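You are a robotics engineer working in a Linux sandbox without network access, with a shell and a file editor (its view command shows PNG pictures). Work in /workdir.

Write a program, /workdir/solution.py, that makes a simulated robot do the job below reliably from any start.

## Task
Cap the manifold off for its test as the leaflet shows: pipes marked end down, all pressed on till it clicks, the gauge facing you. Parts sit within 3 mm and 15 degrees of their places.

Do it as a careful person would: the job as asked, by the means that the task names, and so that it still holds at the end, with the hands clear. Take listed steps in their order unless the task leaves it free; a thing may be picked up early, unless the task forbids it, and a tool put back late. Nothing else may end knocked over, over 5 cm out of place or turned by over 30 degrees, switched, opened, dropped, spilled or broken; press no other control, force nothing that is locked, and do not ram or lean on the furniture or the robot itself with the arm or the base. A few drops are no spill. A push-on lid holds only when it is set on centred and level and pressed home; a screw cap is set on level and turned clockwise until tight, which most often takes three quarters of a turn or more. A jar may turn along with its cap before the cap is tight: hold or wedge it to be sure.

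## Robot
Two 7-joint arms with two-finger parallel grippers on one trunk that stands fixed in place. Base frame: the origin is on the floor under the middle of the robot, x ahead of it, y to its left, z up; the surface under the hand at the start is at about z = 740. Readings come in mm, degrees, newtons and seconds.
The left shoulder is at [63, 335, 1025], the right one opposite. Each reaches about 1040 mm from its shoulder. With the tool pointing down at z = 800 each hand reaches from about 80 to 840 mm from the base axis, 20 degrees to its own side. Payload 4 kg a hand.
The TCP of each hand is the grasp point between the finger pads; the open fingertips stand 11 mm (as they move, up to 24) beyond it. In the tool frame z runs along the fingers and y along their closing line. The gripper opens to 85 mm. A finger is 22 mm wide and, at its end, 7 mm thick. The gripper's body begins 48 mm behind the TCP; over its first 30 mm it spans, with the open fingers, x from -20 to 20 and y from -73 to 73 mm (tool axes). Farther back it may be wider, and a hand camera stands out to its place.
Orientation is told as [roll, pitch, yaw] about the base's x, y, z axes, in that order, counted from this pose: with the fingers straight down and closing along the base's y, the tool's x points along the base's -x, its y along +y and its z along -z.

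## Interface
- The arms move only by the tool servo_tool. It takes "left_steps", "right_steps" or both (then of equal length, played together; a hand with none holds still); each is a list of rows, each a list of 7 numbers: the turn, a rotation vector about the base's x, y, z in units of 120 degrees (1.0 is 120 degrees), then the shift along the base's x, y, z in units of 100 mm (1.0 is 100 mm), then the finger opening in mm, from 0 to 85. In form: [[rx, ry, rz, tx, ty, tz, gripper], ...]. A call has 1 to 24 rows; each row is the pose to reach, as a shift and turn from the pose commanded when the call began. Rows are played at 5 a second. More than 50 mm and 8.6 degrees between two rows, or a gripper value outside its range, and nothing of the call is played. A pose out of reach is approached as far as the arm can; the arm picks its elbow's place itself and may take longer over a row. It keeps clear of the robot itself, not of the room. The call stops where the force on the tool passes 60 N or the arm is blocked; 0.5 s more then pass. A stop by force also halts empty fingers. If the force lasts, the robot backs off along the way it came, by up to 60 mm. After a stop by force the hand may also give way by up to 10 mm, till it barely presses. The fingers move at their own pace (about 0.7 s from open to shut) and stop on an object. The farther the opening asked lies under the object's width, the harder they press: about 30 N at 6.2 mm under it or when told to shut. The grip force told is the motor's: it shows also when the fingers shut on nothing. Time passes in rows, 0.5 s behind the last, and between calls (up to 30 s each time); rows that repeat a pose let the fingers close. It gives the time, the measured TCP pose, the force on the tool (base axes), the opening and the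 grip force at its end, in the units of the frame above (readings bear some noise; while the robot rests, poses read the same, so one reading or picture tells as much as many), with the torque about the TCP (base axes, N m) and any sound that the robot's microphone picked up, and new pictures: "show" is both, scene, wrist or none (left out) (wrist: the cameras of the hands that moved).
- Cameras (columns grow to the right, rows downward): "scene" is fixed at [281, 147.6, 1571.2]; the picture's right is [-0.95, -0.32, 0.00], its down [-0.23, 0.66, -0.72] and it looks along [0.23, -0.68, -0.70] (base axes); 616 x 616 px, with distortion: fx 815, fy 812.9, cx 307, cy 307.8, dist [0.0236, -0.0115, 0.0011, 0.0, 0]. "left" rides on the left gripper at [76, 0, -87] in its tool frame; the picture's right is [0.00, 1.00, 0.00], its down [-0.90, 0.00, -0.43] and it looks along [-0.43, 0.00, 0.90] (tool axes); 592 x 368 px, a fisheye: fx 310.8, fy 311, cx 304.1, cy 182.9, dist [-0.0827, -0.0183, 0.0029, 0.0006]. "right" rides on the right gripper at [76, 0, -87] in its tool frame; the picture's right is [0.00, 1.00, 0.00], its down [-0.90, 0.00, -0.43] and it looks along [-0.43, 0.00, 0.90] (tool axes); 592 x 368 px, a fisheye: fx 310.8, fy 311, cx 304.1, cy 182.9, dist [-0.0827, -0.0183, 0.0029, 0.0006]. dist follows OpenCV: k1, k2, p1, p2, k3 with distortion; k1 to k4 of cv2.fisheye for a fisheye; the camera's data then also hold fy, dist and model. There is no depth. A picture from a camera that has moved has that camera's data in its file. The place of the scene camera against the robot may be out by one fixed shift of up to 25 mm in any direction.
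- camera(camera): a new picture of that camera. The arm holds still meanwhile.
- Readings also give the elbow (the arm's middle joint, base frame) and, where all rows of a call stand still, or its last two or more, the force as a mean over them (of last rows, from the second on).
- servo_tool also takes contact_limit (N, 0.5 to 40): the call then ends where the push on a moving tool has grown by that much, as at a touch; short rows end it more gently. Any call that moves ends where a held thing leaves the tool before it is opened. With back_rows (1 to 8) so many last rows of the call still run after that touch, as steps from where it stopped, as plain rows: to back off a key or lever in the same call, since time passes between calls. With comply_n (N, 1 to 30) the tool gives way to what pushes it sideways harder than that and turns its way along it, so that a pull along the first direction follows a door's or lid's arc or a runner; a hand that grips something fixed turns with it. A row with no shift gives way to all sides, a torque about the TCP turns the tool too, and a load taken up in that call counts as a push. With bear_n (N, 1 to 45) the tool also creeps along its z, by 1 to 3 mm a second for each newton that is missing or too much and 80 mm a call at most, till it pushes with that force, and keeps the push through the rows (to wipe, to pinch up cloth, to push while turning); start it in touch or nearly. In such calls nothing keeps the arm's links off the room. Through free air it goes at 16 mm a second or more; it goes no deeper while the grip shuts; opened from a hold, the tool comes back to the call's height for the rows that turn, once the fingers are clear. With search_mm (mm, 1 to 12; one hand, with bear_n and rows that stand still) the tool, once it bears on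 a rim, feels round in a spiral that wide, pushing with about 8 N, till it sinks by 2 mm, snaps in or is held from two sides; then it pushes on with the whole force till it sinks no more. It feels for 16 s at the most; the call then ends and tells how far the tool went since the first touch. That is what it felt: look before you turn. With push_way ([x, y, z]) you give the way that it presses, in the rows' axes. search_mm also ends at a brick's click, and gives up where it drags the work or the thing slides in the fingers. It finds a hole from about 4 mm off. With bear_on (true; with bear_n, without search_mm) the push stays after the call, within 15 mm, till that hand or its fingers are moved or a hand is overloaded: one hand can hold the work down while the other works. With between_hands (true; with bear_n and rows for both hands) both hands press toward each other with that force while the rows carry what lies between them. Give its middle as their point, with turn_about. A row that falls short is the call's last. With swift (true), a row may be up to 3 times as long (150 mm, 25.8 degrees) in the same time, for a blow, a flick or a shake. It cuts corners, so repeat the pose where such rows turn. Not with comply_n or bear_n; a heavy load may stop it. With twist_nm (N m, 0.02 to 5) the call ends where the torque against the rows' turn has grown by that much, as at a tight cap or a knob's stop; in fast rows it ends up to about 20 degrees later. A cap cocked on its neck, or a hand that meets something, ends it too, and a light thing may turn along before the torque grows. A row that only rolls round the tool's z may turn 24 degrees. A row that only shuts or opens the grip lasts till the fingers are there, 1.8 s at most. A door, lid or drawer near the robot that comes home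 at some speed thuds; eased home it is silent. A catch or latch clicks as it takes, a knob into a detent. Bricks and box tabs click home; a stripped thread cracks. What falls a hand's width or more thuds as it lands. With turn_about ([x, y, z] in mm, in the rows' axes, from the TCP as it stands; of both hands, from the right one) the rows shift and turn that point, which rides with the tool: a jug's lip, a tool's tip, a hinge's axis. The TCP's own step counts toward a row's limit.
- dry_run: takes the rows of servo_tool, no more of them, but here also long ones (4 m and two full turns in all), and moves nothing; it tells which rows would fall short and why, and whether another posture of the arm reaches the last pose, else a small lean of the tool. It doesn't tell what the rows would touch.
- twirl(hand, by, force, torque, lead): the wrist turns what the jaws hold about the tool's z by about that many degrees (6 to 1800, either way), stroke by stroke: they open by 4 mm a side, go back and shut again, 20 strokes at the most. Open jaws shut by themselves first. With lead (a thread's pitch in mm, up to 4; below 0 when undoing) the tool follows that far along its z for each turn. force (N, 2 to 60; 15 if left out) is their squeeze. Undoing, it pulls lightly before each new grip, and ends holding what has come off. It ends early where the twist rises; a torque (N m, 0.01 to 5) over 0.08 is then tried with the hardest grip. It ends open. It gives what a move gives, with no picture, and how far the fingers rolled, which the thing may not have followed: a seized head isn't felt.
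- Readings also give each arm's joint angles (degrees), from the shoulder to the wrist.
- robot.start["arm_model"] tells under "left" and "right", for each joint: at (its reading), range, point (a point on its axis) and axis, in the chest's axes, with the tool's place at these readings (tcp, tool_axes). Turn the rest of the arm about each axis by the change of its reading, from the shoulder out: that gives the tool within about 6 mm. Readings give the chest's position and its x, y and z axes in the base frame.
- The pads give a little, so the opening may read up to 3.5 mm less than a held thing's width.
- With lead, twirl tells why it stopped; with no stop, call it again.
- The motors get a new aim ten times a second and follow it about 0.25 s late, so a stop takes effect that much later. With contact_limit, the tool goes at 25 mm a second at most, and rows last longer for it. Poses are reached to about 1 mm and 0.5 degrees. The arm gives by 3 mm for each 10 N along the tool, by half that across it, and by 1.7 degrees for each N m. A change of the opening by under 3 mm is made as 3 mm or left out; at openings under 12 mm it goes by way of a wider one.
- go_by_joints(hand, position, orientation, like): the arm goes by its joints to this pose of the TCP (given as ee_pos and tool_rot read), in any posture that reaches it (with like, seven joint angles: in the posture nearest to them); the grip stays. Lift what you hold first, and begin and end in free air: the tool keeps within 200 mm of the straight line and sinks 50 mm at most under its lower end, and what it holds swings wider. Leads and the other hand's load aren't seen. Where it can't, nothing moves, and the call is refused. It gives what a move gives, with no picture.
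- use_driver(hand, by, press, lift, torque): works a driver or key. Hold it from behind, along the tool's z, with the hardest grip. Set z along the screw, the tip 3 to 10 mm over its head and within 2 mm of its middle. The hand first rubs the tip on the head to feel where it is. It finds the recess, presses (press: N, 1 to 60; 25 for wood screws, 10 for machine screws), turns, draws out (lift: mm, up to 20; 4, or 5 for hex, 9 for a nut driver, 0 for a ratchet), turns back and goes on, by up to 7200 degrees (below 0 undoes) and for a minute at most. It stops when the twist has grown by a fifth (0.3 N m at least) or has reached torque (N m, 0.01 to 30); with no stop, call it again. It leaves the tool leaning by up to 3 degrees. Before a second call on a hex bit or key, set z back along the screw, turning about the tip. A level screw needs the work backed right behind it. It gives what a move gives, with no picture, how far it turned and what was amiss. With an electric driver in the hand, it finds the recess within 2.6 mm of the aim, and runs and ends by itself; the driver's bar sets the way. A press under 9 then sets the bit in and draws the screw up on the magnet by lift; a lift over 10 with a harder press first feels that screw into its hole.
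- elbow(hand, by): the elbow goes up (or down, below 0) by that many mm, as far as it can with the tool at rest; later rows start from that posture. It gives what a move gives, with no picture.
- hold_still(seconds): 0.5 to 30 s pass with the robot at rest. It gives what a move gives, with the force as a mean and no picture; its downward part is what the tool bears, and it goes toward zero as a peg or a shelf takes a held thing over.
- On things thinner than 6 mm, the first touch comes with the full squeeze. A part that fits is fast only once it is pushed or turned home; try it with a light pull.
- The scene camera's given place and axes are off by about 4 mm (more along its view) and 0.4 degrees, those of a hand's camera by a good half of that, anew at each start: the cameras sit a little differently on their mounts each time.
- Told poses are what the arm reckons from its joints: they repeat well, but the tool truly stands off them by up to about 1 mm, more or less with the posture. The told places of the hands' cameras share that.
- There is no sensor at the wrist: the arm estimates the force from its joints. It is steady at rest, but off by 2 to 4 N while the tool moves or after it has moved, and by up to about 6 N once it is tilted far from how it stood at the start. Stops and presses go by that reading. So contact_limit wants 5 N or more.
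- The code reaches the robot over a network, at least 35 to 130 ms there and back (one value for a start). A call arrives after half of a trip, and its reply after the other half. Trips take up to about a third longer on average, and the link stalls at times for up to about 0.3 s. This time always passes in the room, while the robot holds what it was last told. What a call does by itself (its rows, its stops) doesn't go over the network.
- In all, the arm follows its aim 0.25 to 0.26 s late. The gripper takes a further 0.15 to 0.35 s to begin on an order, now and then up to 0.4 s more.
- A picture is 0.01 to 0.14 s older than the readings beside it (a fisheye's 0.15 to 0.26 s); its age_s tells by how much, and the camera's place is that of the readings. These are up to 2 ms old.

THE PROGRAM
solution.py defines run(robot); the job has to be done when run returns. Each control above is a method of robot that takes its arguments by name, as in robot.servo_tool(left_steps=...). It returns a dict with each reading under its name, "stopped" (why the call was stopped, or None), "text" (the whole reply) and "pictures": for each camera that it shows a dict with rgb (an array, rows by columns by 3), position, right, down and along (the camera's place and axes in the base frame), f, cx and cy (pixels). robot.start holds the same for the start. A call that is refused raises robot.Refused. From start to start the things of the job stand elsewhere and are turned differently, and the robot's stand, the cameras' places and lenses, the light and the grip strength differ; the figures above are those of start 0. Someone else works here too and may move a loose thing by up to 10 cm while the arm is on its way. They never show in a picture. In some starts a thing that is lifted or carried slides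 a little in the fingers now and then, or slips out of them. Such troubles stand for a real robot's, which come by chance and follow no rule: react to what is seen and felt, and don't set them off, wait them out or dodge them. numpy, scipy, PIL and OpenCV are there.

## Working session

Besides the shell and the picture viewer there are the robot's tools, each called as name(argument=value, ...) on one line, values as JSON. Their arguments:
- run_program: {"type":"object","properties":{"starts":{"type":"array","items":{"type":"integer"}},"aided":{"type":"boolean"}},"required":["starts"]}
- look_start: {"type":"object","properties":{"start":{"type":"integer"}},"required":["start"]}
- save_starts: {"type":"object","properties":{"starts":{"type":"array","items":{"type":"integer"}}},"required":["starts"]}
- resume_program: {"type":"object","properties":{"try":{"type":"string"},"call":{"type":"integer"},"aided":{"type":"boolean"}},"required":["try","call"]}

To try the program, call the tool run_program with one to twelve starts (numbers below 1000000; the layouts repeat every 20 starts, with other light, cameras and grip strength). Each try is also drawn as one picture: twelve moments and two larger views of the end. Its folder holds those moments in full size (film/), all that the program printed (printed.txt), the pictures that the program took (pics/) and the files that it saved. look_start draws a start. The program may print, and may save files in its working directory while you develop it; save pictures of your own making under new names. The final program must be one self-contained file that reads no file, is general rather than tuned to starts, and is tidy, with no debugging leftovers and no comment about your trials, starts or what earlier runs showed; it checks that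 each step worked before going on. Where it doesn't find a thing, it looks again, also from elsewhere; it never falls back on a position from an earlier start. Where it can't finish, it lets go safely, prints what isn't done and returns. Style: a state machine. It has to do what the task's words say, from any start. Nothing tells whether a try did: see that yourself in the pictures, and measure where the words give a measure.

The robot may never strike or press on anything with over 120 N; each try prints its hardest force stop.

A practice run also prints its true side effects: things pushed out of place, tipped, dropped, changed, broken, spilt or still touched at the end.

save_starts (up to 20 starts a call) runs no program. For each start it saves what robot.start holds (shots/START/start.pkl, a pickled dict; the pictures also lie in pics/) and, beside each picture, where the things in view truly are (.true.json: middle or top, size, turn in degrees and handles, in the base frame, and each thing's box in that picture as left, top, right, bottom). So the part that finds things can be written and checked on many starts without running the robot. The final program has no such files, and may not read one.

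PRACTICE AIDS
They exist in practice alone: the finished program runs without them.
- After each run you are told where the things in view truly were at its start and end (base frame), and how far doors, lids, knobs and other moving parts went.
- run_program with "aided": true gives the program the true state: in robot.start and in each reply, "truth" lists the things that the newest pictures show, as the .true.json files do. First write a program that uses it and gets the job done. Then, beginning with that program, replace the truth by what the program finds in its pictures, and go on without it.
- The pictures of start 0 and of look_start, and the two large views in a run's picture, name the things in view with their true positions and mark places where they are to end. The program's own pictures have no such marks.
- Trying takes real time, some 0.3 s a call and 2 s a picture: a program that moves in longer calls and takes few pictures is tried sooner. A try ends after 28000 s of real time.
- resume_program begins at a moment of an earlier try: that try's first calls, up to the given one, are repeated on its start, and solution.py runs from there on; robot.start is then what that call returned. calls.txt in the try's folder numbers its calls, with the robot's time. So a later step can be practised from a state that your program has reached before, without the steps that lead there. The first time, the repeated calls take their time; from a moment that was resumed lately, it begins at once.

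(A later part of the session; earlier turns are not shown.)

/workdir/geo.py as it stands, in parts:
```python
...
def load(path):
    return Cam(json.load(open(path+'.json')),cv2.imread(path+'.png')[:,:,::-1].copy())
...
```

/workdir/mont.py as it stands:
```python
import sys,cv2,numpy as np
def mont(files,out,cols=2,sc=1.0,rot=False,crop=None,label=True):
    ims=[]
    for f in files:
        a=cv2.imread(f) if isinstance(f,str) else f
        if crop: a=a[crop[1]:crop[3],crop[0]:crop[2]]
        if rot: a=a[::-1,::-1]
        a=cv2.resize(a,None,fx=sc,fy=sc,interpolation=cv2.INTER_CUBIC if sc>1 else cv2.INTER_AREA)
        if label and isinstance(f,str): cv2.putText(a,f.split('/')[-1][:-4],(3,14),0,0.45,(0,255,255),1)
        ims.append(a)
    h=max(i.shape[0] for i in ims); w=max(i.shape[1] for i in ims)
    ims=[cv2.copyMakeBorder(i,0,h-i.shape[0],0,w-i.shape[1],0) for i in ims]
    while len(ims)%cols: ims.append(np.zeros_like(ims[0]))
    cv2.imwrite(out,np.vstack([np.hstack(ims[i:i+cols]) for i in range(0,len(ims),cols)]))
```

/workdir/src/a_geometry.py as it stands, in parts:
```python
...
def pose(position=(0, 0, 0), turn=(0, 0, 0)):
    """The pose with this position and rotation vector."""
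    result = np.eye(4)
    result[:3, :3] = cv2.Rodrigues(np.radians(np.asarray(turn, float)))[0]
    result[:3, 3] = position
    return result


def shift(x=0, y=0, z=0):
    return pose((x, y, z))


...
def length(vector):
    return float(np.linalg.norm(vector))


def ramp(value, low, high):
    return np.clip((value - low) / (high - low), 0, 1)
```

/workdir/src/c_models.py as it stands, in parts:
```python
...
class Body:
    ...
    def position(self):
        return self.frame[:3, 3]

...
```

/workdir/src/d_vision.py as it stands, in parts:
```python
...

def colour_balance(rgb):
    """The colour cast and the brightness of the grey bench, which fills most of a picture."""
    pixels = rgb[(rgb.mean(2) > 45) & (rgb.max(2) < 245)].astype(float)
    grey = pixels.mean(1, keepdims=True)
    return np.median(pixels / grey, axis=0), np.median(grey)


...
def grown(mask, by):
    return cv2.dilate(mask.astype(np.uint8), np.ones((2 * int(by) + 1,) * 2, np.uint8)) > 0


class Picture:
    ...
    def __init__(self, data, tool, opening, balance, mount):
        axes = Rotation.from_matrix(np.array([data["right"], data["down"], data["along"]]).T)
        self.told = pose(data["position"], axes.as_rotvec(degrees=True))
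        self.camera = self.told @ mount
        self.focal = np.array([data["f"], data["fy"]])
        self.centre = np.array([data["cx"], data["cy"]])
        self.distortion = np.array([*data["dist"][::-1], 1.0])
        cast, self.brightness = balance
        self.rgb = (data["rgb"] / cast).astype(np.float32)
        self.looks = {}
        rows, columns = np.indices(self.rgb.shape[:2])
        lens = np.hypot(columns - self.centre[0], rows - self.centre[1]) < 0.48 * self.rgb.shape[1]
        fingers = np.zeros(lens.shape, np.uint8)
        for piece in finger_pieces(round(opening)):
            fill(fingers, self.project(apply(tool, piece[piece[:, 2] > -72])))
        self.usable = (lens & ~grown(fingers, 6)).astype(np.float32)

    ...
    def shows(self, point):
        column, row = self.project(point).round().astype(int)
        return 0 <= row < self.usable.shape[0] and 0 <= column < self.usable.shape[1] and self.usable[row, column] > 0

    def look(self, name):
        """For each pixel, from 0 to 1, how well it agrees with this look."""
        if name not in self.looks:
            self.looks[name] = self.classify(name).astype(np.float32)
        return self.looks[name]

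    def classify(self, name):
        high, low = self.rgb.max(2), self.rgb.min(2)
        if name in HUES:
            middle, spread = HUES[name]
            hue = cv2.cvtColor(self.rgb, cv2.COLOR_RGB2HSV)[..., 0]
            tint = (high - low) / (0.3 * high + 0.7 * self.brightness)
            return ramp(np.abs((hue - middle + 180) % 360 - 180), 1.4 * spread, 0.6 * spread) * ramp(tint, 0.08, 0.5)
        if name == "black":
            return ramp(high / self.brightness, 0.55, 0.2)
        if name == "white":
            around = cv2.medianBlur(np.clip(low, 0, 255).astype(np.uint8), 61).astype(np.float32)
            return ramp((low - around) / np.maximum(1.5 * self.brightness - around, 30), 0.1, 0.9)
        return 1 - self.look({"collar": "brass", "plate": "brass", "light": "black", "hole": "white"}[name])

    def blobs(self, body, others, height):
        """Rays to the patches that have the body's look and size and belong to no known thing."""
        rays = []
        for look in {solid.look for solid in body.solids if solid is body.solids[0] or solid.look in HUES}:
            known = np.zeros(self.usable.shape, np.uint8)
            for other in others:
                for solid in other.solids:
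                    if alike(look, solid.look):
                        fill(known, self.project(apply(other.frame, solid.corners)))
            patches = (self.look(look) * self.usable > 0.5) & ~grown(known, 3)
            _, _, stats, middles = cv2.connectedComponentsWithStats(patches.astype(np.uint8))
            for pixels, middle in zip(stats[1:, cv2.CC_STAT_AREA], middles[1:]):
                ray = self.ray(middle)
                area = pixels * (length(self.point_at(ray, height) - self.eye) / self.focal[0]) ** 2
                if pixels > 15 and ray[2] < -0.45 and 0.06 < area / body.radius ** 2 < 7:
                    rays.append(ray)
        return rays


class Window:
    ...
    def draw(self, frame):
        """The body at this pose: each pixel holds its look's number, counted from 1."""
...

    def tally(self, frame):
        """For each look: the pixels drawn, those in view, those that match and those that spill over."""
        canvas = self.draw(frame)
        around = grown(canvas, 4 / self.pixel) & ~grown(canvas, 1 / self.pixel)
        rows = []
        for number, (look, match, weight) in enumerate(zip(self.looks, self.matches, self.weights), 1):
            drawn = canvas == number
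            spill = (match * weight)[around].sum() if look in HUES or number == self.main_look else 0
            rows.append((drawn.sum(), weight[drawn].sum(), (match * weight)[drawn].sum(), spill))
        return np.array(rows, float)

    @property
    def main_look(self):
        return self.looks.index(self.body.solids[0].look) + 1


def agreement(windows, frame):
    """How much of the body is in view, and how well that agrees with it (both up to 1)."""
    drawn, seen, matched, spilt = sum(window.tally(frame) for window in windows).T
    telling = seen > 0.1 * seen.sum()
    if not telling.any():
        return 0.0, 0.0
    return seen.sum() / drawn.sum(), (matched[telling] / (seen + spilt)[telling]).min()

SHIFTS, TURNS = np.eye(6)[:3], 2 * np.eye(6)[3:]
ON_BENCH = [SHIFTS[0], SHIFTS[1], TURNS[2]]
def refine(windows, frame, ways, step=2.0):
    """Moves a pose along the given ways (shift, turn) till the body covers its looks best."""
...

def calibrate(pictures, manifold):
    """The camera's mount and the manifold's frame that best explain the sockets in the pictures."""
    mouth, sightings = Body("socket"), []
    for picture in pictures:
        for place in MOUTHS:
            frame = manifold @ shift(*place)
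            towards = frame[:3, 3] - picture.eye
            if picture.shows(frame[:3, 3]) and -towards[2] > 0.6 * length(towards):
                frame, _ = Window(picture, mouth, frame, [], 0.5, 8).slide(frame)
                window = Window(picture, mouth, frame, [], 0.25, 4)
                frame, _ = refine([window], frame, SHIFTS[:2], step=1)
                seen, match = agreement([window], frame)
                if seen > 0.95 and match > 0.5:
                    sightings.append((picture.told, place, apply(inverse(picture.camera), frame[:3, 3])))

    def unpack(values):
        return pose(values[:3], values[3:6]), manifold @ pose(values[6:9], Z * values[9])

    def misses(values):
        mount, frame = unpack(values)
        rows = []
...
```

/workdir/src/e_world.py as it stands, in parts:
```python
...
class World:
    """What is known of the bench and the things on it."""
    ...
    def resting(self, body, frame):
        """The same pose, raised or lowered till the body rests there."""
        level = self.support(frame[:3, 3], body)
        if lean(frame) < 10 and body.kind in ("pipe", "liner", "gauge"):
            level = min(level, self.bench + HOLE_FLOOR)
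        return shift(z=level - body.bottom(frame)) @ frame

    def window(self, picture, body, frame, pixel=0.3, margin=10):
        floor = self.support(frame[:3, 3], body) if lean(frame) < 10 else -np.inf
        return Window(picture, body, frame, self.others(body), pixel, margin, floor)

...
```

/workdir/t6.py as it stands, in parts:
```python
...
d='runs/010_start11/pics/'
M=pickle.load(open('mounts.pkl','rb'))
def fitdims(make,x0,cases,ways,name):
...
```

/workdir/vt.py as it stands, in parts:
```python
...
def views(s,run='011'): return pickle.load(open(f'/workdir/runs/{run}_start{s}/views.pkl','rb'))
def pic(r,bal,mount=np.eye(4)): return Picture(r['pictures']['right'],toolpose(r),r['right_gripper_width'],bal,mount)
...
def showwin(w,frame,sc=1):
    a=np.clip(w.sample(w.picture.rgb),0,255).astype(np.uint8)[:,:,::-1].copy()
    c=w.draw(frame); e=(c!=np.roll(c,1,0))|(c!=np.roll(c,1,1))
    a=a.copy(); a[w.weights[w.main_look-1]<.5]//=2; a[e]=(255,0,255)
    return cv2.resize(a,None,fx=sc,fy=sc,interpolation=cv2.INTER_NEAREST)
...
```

```bash
cd /workdir && python3 - <<'E'
p='/workdir/src/d_vision.py'; s=open(p).read()
a=s.index('    def tally'); b=s.index('SHIFTS, TURNS')
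s=s[:a]+'''    def tally(self, frame):
        """Pixels drawn, in view and matching: for each look, then for the main look round the body."""
        canvas = self.draw(frame)
        regions = [(canvas == index + 1, index) for index in range(len(self.looks))]
        around = grown(canvas, 4 / self.pixel) & ~grown(canvas, 1.5 / self.pixel)
        regions.append((around, self.looks.index(self.body.solids[0].look)))
        return np.array([(region.sum(), self.weights[index][region].sum(),
                          (self.matches[index] * self.weights[index])[region].sum()) for region, index in regions])


def agreement(windows, frame):
    """How much of the body is in view, and how well the pictures agree with it (both up to 1)."""
    tally = sum(window.tally(frame) for window in windows)
    drawn, seen, matched = tally[:-1].T
    telling = seen > 0.1 * seen.sum()
    if not telling.any():
        return 0.0, 0.0
    spill = (tally[-1, 2] + 1) / (tally[-1, 1] + 1)
    return seen.sum() / drawn.sum(), (matched[telling] / seen[telling]).min() - spill


'''+s[b:]
open(p,'w').write(s)
p='/workdir/vt.py'; s=open(p).read()
s=s.replace("w.weights[w.main_look-1]","w.weights[w.looks.index(w.body.solids[0].look)]")
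open(p,'w').write(s)
E
cat > t8.py <<'E'
from vt import *
M=pickle.load(open('mounts.pkl','rb'))
for s in (3,4,7,8):
    T=views(s); bal=colour_balance(T['s0']['pictures']['right']['rgb']); P={t:pic(T[t],bal,M[s]) for t in T}
    W=World(); W.manifold.frame=shift(583,-544,740); W.rack.frame=shift(585,-310,740); W.block.frame=shift(585,-765,740)
    tr={}
    for t in T.values():
        for q in t['truth']: tr[(q['name'],tuple(q['centre']))]=q
    tr[('pressure gauge',(585,-765,788))]=dict(name='pressure gauge',centre=(585,-765,788),yaw=-90)
    for (n,c),q in tr.items():
        for b in W.parts:
            if b.frame is None and b.kind in n.replace('pipe liner','liner') and (b.colour or '') in n:
                b.frame=W.resting(b,pose(c,(0,0,q['yaw']+90))); break
    res={}; ims=[]
    for b in W.parts+[W.rack]:
        for t,p in P.items():
            if p.shows(b.position):
                w=W.window(p,b,b.frame,0.5,8); f,_=refine([w],b.frame,ON_BENCH); seen,m=agreement([w],f)
                if seen>.55:
                    res.setdefault(str(b) if b.colour in('yellow',None) else b.kind,[]).append((m,length(f[:3,3]-b.position)))
                    if m<.6 and s in(4,8) and b.kind!='rack': a=showwin(w,f,1.5); cv2.putText(a,'%s %.2f'%(t,m),(0,12),0,.45,(0,255,255)); ims.append(a)
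    print(s)
    for k,v in res.items(): v=np.array(v); print('  ',k,len(v),'match',np.percentile(v[:,0],[0,10,50,100]).round(2),'err',np.percentile(v[:,1],[50,90,100]).round(1))
    if ims: mont(ims[:40],'v/a%d.png'%s,10)
E
python3 t8.py; python3 -c "
from mont import mont
mont(['v/a4.png','v/a8.png'],'v/a.png',1,label=False)"
```

```text
3
   handle 26 match [0.7  0.78 0.9  0.98] err [0.8 1.3 2.2]
   yellow handle 10 match [0.78 0.78 0.86 0.97] err [0.5 0.8 0.8]
   pipe 29 match [0.41 0.45 0.7  0.89] err [1.5 3.2 8. ]
   yellow pipe 8 match [0.01 0.03 0.07 0.94] err [ 8.1 14.7 15.2]
   liner 56 match [0.53 0.65 0.77 0.91] err [0.7 1.5 2. ]
   stop end 41 match [0.82 0.9  0.93 0.97] err [1.  1.8 3. ]
   gauge 11 match [0.83 0.84 0.91 0.97] err [0.8 1.2 2.3]
   rack 11 match [0.8  0.82 0.89 0.95] err [3.  4.1 5. ]
4
   handle 28 match [0.67 0.7  0.9  0.97] err [1.7 2.8 5.3]
   yellow handle 9 match [0.82 0.84 0.89 0.97] err [1.  1.4 1.5]
   pipe 30 match [0.24 0.31 0.62 0.87] err [ 2.2  4.1 23.8]
   yellow pipe 8 match [0.   0.01 0.05 0.97] err [ 7.  14.3 14.6]
   liner 56 match [0.41 0.6  0.79 0.91] err [1.4 2.3 2.8]
   stop end 40 match [0.43 0.77 0.92 0.96] err [1.2 2.2 4.5]
   gauge 12 match [0.55 0.59 0.73 0.81] err [1.5 3.  5.8]
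   rack 11 match [0.85 0.86 0.91 0.94] err [3.1 4.5 5.9]
7
   handle 21 match [0.69 0.81 0.89 0.96] err [1.5 2.7 3.2]
   yellow handle 12 match [0.66 0.66 0.8  0.96] err [1.8 2.6 3.2]
   pipe 29 match [0.34 0.44 0.7  0.87] err [ 1.6  4.1 10. ]
   yellow pipe 8 match [0.02 0.04 0.12 0.95] err [ 5.  17.2 19.4]
   liner 56 match [0.41 0.67 0.77 0.88] err [1.1 2.2 3.2]
   stop end 43 match [0.78 0.92 0.94 0.98] err [1.  2.  2.8]
   gauge 11 match [0.65 0.73 0.88 0.95] err [1.  1.5 2. ]
   rack 12 match [0.76 0.83 0.92 0.96] err [2.7 5.2 6.3]
8
   handle 24 match [0.71 0.84 0.9  0.96] err [0.5 1.2 2.2]
   yellow handle 12 match [0.73 0.78 0.86 0.96] err [0.8 1.2 1.3]
   pipe 28 match [0.3  0.41 0.69 0.83] err [ 2.   4.5 10. ]
   yellow pipe 8 match [0.   0.02 0.09 0.93] err [ 8.3 14.9 16.1]
   liner 56 match [0.36 0.64 0.78 0.89] err [1.2 2.  2.7]
   stop end 44 match [0.6  0.77 0.94 0.97] err [1.  1.5 2.1]
   gauge 12 match [0.71 0.74 0.84 0.92] err [1.2 1.7 1.8]
   rack 13 match [0.79 0.81 0.91 0.96] err [2.3 4.4 5. ]
```

View /workdir/v/a.png

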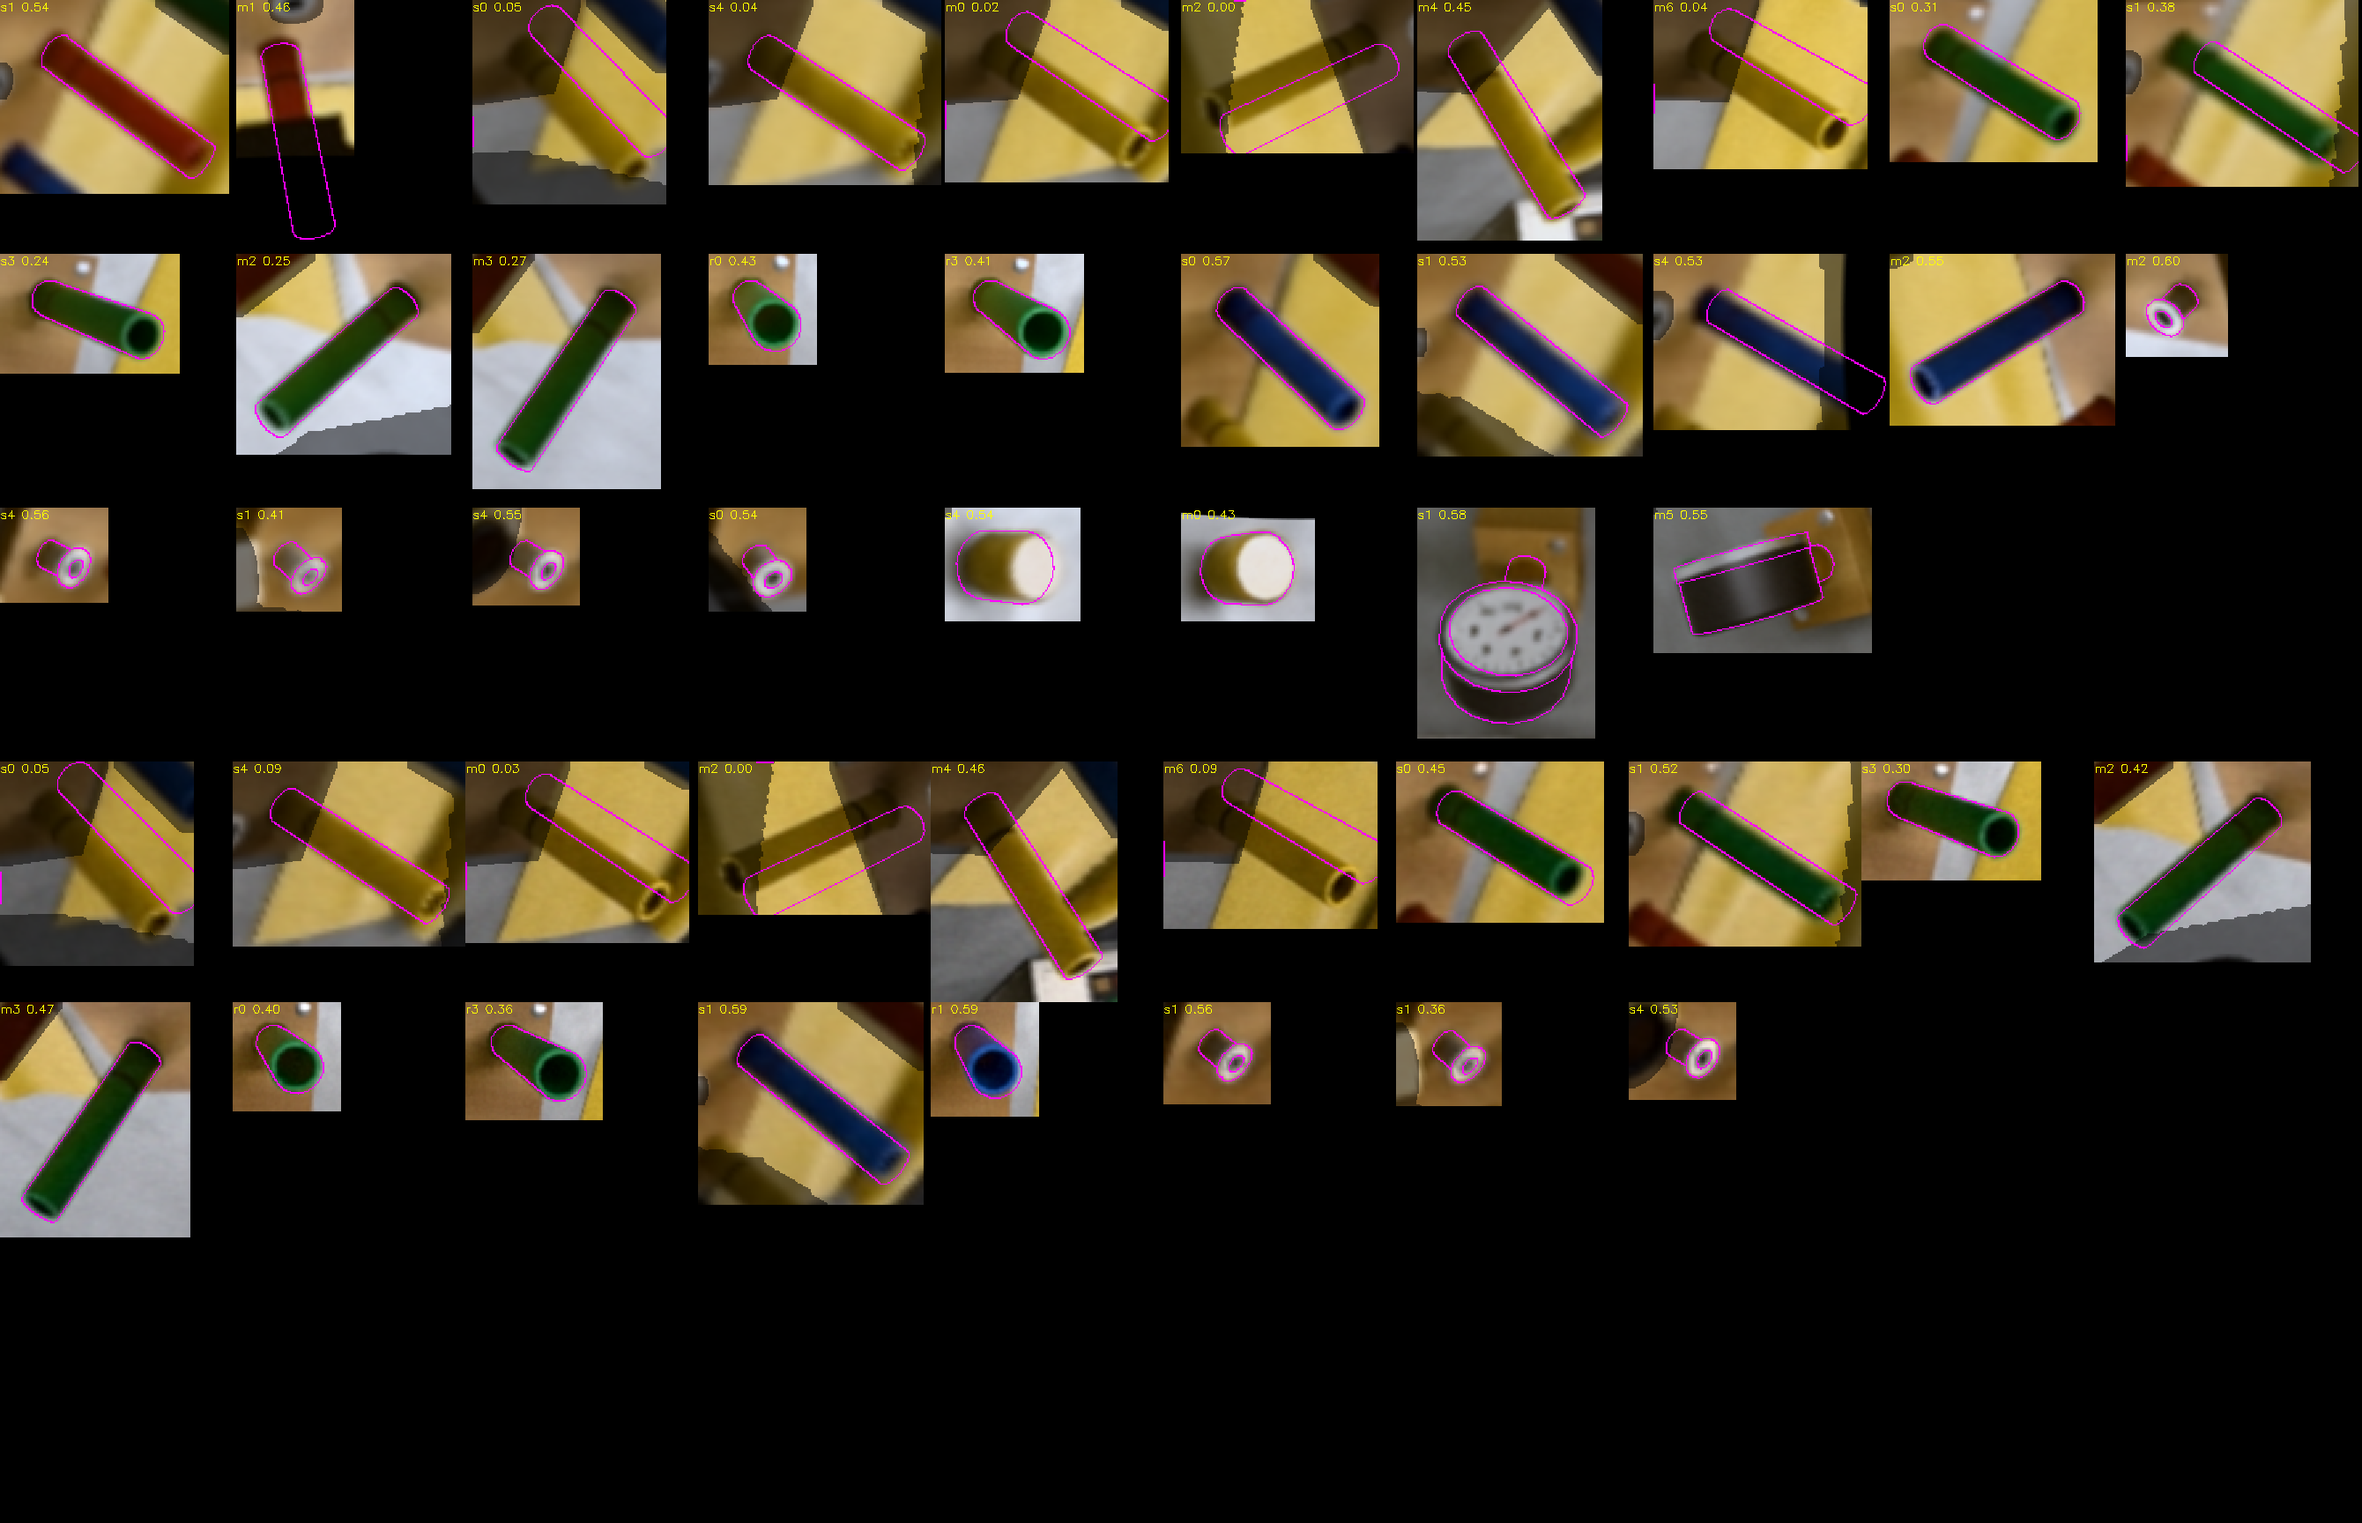

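```bash
cd /workdir && python3 - <<'E'
p='/workdir/src/d_vision.py'; s=open(p).read()
a=s.index('HUES = '); b=s.index('def colour_balance')
s=s[:a]+'''# A colour's hue, the spread of that, and how much tint it needs where it is dark.
HUES = {"red": (3, 17, 0.35), "yellow": (52, 11, 0.5), "green": (130, 52, 0.15), "blue": (222, 38, 0.25),
        "brass": (42, 30, 0.7), "wood": (30, 10, 0.7)}
CONFUSED = {"brass": ("yellow", "wood"), "yellow": ("brass",), "wood": ("brass",), "black": ("plate",),
            "white": ("light",)}
PLAIN = {"collar": "brass", "plate": "brass", "light": "black", "hole": "white"}  # only not that look


def alike(look, other):
    return look not in PLAIN and (look == other or other in CONFUSED.get(look, ()))


'''+s[b:]
a=s.index('    def classify'); b=s.index('        if name == "black"')
s=s[:a]+'''    def classify(self, name):
        high, low = self.rgb.max(2), self.rgb.min(2)
        if name in HUES:
            middle, spread, need = HUES[name]
            hue = cv2.cvtColor(self.rgb, cv2.COLOR_RGB2HSV)[..., 0]
            tint = (high - low) / ((1 - need) * high + need * self.brightness)
            match = ramp(np.abs((hue - middle + 180) % 360 - 180), 1.3 * spread, 0.7 * spread) * ramp(tint, 0.08, 0.5)
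            return np.maximum(match, 0.6 * self.glare) if name == "brass" else match
'''+s[b:]
s=s.replace('''self.look({"collar": "brass", "plate": "brass", "light": "black", "hole": "white"}[name])''','self.look(PLAIN[name])')
s=s.replace('''        self.looks = {}
''','''        self.glare = data["rgb"][..., :2].min(2) > 240
        self.looks = {}
''')
s=s.replace("self.usable > 0.5) & ~grown","self.usable > 0.62) & ~grown")
s=s.replace('''    """How much of the body is in view, and how well the pictures agree with it (both up to 1)."""''','''    """The shares of the body that are in view and that match, and of its border that look like it."""''')
s=s.replace('''        return 0.0, 0.0
    spill = (tally[-1, 2] + 1) / (tally[-1, 1] + 1)
    return seen.sum() / drawn.sum(), (matched[telling] / seen[telling]).min() - spill
''','''        return Agreement(0, 0, 1)
    return Agreement(seen.sum() / drawn.sum(), (matched[telling] / seen[telling]).min(),
                     (tally[-1, 2] + 1) / (tally[-1, 1] + 1))
''')
s=s.replace('''def agreement(''','''@dataclass
class Agreement:
    seen: float
    match: float
    spill: float

    @property
    def quality(self):
        return self.match - self.spill if self.seen > 0.5 else 0


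def agreement(''')
s=s.replace('''                seen, match = agreement([window], frame)
                if seen > 0.95 and match > 0.5:''','''                found = agreement([window], frame)
                if found.seen > 0.95 and found.match > 0.5:''')
open(p,'w').write(s)
p='/workdir/t8.py'; s=open(p).read()
s=s.replace("seen,m=agreement([w],f)","A=agreement([w],f); seen,m=A.seen,A.quality")
s=s.replace("if p.shows(b.position):","if p.shows(b.position) and (p.eye-b.position)[2]>.7*length(p.eye-b.position):")
open(p,'w').write(s)
E
python3 t8.py; cat > t9.py <<'E'
from vt import *
M=pickle.load(open('mounts.pkl','rb'))
ims=[]
for s in (3,4,7,8):
    T=views(s); bal=colour_balance(T['s0']['pictures']['right']['rgb']); P={t:pic(T[t],bal,M[s]) for t in T}
    W=World(); W.manifold.frame=shift(583,-544,740); W.rack.frame=shift(585,-310,740)
    for b in W.parts[4:8]: b.frame=shift({'green':507,'red':559,'blue':611,'yellow':663}[b.colour],-286,788.5)
    for b,x in zip(W.parts[8:12],(507,559,611,663)): b.frame=shift(x,-334,757.5)
    out=[]
    for b,tags in ((W.parts[4],('r0','r2')),(W.parts[5],('r1','r2')),(W.parts[7],('r1','r2')),(W.parts[6],('r0','r3')),(W.parts[9],('r1','r3')),(W.parts[10],('r1','r3')),(W.parts[11],('r1','r0'))):
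        ws=[W.window(P[t],b,b.frame) for t in tags]
        f,_=refine(ws,b.frame,SHIFTS); f2,_=refine(ws,b.frame,SHIFTS[:2])
        out.append(f'{b.colour or "l"} {(f[:3,3]-b.position).round(1)} {(f2[:2,3]-b.position[:2]).round(1)} {agreement(ws,f).quality:.2f}')
        if s in (4,8): ims+=[showwin(w,f) for w in ws]
    print(s,*out,sep='\n   ')
mont(ims,'v/a.png',14)
E
python3 t9.py
```

```text
3
   handle 18 match [0.86 0.92 0.94 0.98] err [0.7 1.1 1.6]
   yellow handle 8 match [0.82 0.82 0.91 0.97] err [0.6 1.  1.3]
   pipe 14 match [0.73 0.74 0.84 0.94] err [1.2 1.6 3.7]
   yellow pipe 3 match [0.91 0.91 0.94 0.95] err [1.6 2.1 2.2]
   liner 31 match [0.74 0.76 0.85 0.91] err [0.6 0.9 1.1]
   stop end 28 match [0.82 0.92 0.94 0.97] err [1.  1.7 2. ]
   gauge 5 match [0.88 0.89 0.94 0.97] err [0.4 0.5 0.5]
   rack 8 match [0.89 0.89 0.95 0.98] err [1.3 2.8 3.3]
4
   handle 20 match [0.78 0.8  0.93 0.97] err [1.6 2.2 2.9]
   yellow handle 7 match [0.84 0.85 0.92 0.97] err [1.1 1.4 1.5]
   pipe 13 match [0.67 0.68 0.73 0.9 ] err [2.1 3.1 3.6]
   yellow pipe 3 match [0.93 0.94 0.96 0.96] err [2.  2.  2.1]
   liner 31 match [0.69 0.79 0.86 0.91] err [1.5 1.8 2.8]
   stop end 28 match [0.43 0.73 0.93 0.96] err [1.4 2.1 4.5]
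   gauge 5 match [0.55 0.63 0.77 0.81] err [1.2 1.4 1.5]
   rack 8 match [0.9  0.9  0.94 0.96] err [3.  3.6 4.3]
7
   handle 15 match [0.86 0.89 0.93 0.96] err [1.5 2.1 2.8]
   yellow handle 8 match [0.71 0.72 0.83 0.96] err [1.5 2.3 3.1]
   pipe 12 match [0.66 0.69 0.79 0.91] err [1.  1.5 1.6]
   yellow pipe 3 match [0.88 0.89 0.94 0.95] err [1.1 1.5 1.6]
   liner 31 match [0.72 0.76 0.82 0.88] err [0.8 1.5 1.8]
   stop end 32 match [0.79 0.92 0.94 0.98] err [1.  1.6 1.8]
   gauge 5 match [0.75 0.79 0.93 0.95] err [1.  1.4 1.5]
   rack 8 match [0.89 0.9  0.95 0.97] err [1.4 2.7 3. ]
8
   handle 18 match [0.89 0.92 0.93 0.96] err [0.6 1.3 2. ]
   yellow handle 9 match [0.76 0.8  0.85 0.96] err [0.6 1.2 1.3]
   pipe 12 match [0.61 0.64 0.77 0.88] err [0.8 1.8 2.2]
   yellow pipe 3 match [0.87 0.88 0.91 0.92] err [0.5 0.7 0.7]
   liner 31 match [0.69 0.77 0.83 0.89] err [0.9 1.8 2.1]
   stop end 32 match [0.66 0.74 0.94 0.97] err [1.  1.2 1.6]
   gauge 5 match [0.74 0.74 0.87 0.92] err [1.5 1.7 1.8]
   rack 8 match [0.9  0.9  0.95 0.98] err [1.  2.1 2.3]
3
   red [0.6 0.5 1.2] [1.  0.6] 0.88
   yellow [-1.2  0.5  3.6] [1.1 0.8] 0.93
   blue [0.5 0.6 0.1] [0.5 0.6] 0.89
   green [ 1.2  1.5 -1.8] [0.9 1.1] 0.75
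   l [0.4 0.6 0.5] [0.4 0.6] 0.87
   l [0.2 0.8 0.5] [0.4 0.6] 0.87
   l [0.1 0.8 0.5] [0.2 0.8] 0.83
4
   red [ 1.9  1.  -1.2] [1.5 1. ] 0.78
   yellow [0.5 1.  2.5] [2. 1.] 0.94
   blue [ 2.1  1.2 -2.5] [1.4 1.1] 0.85
   green [ 1.6  1.6 -2. ] [1.2 1.1] 0.70
   l [1.1 0.8 0.1] [1.1 0.8] 0.90
   l [ 1.5  0.8 -0.2] [1.2 0.8] 0.90
   l [ 2.4  0.2 -1.5] [1.4 0.5] 0.86
7
   red [ 0.6  0.8 -1. ] [0.1 0.5] 0.81
   yellow [-0.9  0.9  1.8] [0.1 1. ] 0.91
   blue [ 0.   0.8 -0.9] [-0.2  0.8] 0.84
   green [ 0.8  2.2 -5.6] [-0.1  0.6] 0.71
   l [-0.1  0.2 -0.8] [-0.1  0.2] 0.86
   l [ 0.   0.5 -0.6] [-0.2  0.5] 0.84
   l [0.  0.8 0. ] [0.  0.8] 0.82
8
   red [ 0.4  0.4 -0.9] [0.2 0.2] 0.79
   yellow [-0.5  0.2  0.5] [-0.2  0.2] 0.90
   blue [ 0.   0.2 -1.6] [-0.5  0.1] 0.81
   green [ 0.5  1.  -3.2] [0.  0.2] 0.65
   l [-0.6  0.   0. ] [-0.6  0. ] 0.86
   l [-0.8  0.  -0.2] [-0.9  0.1] 0.84
   l [-0.4 -0.1 -1.1] [-1.  0.] 0.82
```

View /workdir/v/a.png

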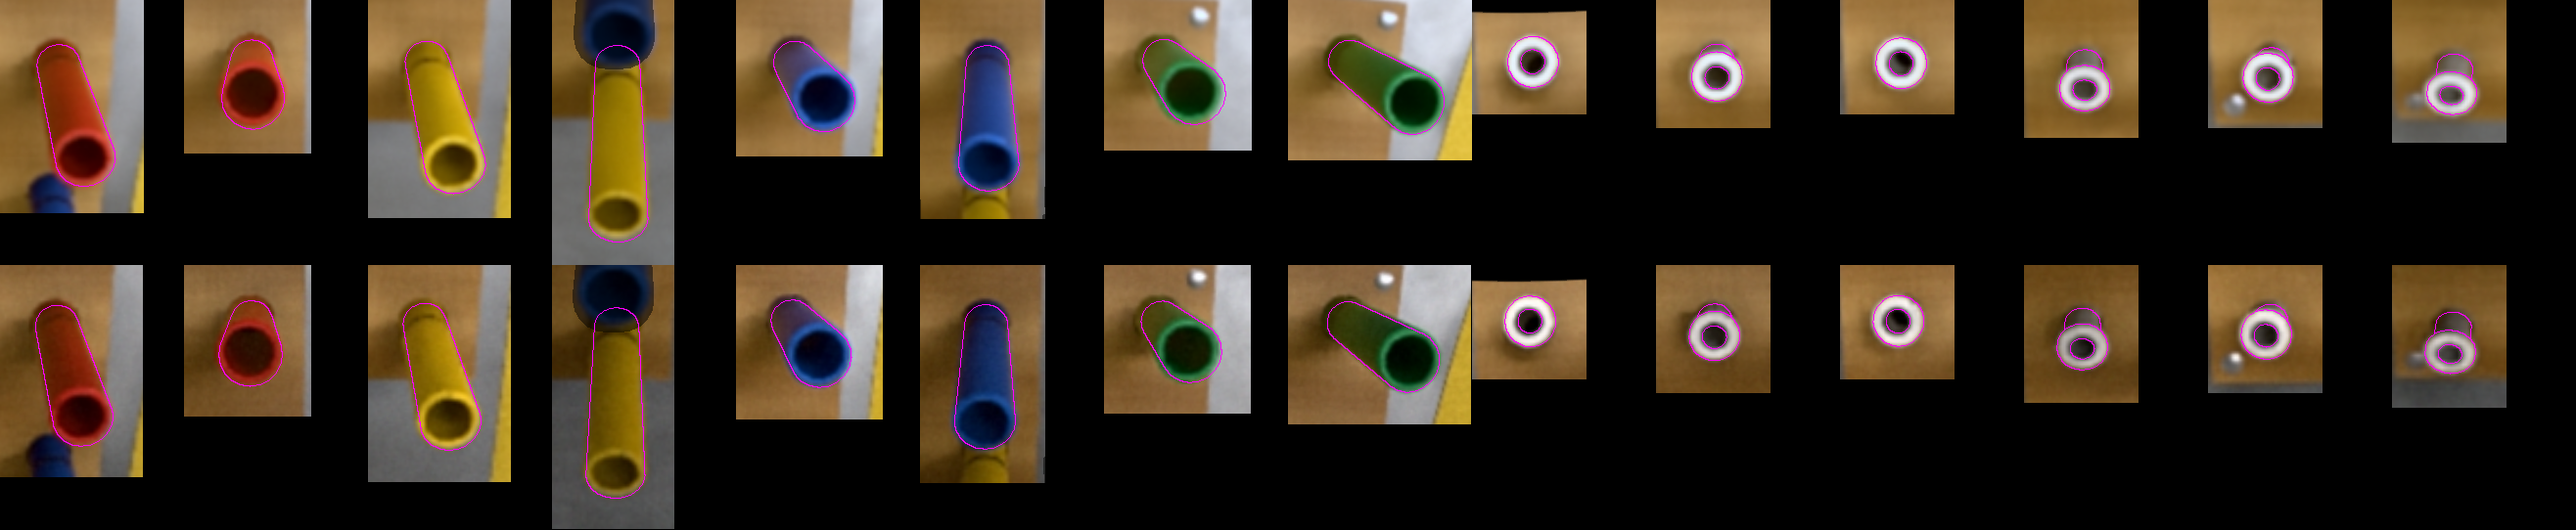

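```bash
cd /workdir && grep -h -o "stopped in row[^|]*" runs/*/log.txt | sed 's/row [0-9]*/row N/; s/[-0-9.]\+/#/g' | sort | uniq -c | sort -rn | cut -c1-420 | head; grep -h -o "right hand out of reach.*" runs/010*/log.txt | cut -c1-500 | head -1; grep -h "left the tool" runs/*/log.txt | cut -c1-330 | head -12; python3 -c "
import pickle
d=pickle.load(open('/workdir/shots/0/start.pkl','rb')); print([k for k in d])"
```

```text
     62 stopped in row N (right hand): the force on the tool changed by as much as was asked; the commanded pose now lies on the row's line, as far along as the tool got stopped in row # (right hand): the force on the tool changed by as much as was asked; the commanded pose now lies on the row's line, as far along as the tool got
     37 stopped in row N (right hand): the force on the tool changed by as much as was asked; the commanded pose now lies on the row's line, as far along as the tool got
     29 stopped in row N (right hand): the force on the tool changed by as much as was asked; the commanded pose now lies on the row's line, as far along as the tool got heard: snap 
     17 stopped in row N (right hand): it sank and bears again, or is held from two sides; the commanded pose is now the measured one the right tool went since the first touch: [#, #, #] 
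     17 stopped in row N (right hand): it sank and bears again, or is held from two sides; the commanded pose is now the measured one
      4 stopped in row N (right hand): the held thing left the tool; the commanded pose is now the measured one stopped in row # (right hand): the held thing left the tool; the commanded pose is now the measured one
      4 stopped in row N (right hand): the force on the tool changed by as much as was asked; the commanded pose now lies on the row's line, as far along as the tool got heard: snap, pop 
      4 stopped in row N (right hand): the force on the tool changed by as much as was asked; the commanded pose now lies on the row's line, as far along as the tool got heard: pop 
right hand out of reach, approached as far as the arm can: row 5 (row 5: joint 4 at its end (1 is at the shoulder); short by 15.0 mm and 7.0 degrees)
146 go [ 434. -421.  935.] -> [434.3, -421.4, 877.8] [0.2, -0.1, -0.2] F [0.2, -0.3, -0.8] w 0.0 31.8 t 258.2 stopped in row 5 (right hand): the held thing left the tool; the commanded pose is now the measured one stopped in row 5 (right hand): the held thing left the tool; the commanded pose is now the measured one
166 go [ 439. -486.  935.] -> [439.8, -486.5, 829.6] [0.1, -0.1, -0.2] F [-0.4, 0.5, -1.3] w 0.0 17.1 t 292.1 stopped in row 3 (right hand): the held thing left the tool; the commanded pose is now the measured one stopped in row 3 (right hand): the held thing left the tool; the commanded pose is now the measured one
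169 go [ 473. -480.  935.] -> [472.7, -480.3, 934.1] [0.1, 0.0, -0.1] F [0.7, -1.2, 2.3] w 0.0 25.7 t 300.3 stopped in row 8 (right hand): the held thing left the tool; the commanded pose is now the measured one stopped in row 8 (right hand): the held thing left the tool; the commanded pose is now the measured one
175 go [ 516. -478.  935.] -> [515.5, -477.9, 865.0] [0.1, 0.0, 0.0] F [1.0, -1.0, -0.1] w 0.0 28.0 t 309.1 stopped in row 5 (right hand): the held thing left the tool; the commanded pose is now the measured one stopped in row 5 (right hand): the held thing left the tool; the commanded pose is now the measured one
['stopped', 'text', 'time_s', 'left_ee_pos', 'left_tool_rot', 'left_ft_force', 'left_wrist_torque', 'left_gripper_width', 'left_gripper_force', 'left_joint angles', 'left_elbow', 'right_ee_pos', 'right_tool_rot', 'right_ft_force', 'right_wrist_torque', 'right_gripper_width', 'right_gripper_force', 'right_joint angles', 'right_elbow', 'chest position', 'chest axes', 'pictures', 'arm_model']
```

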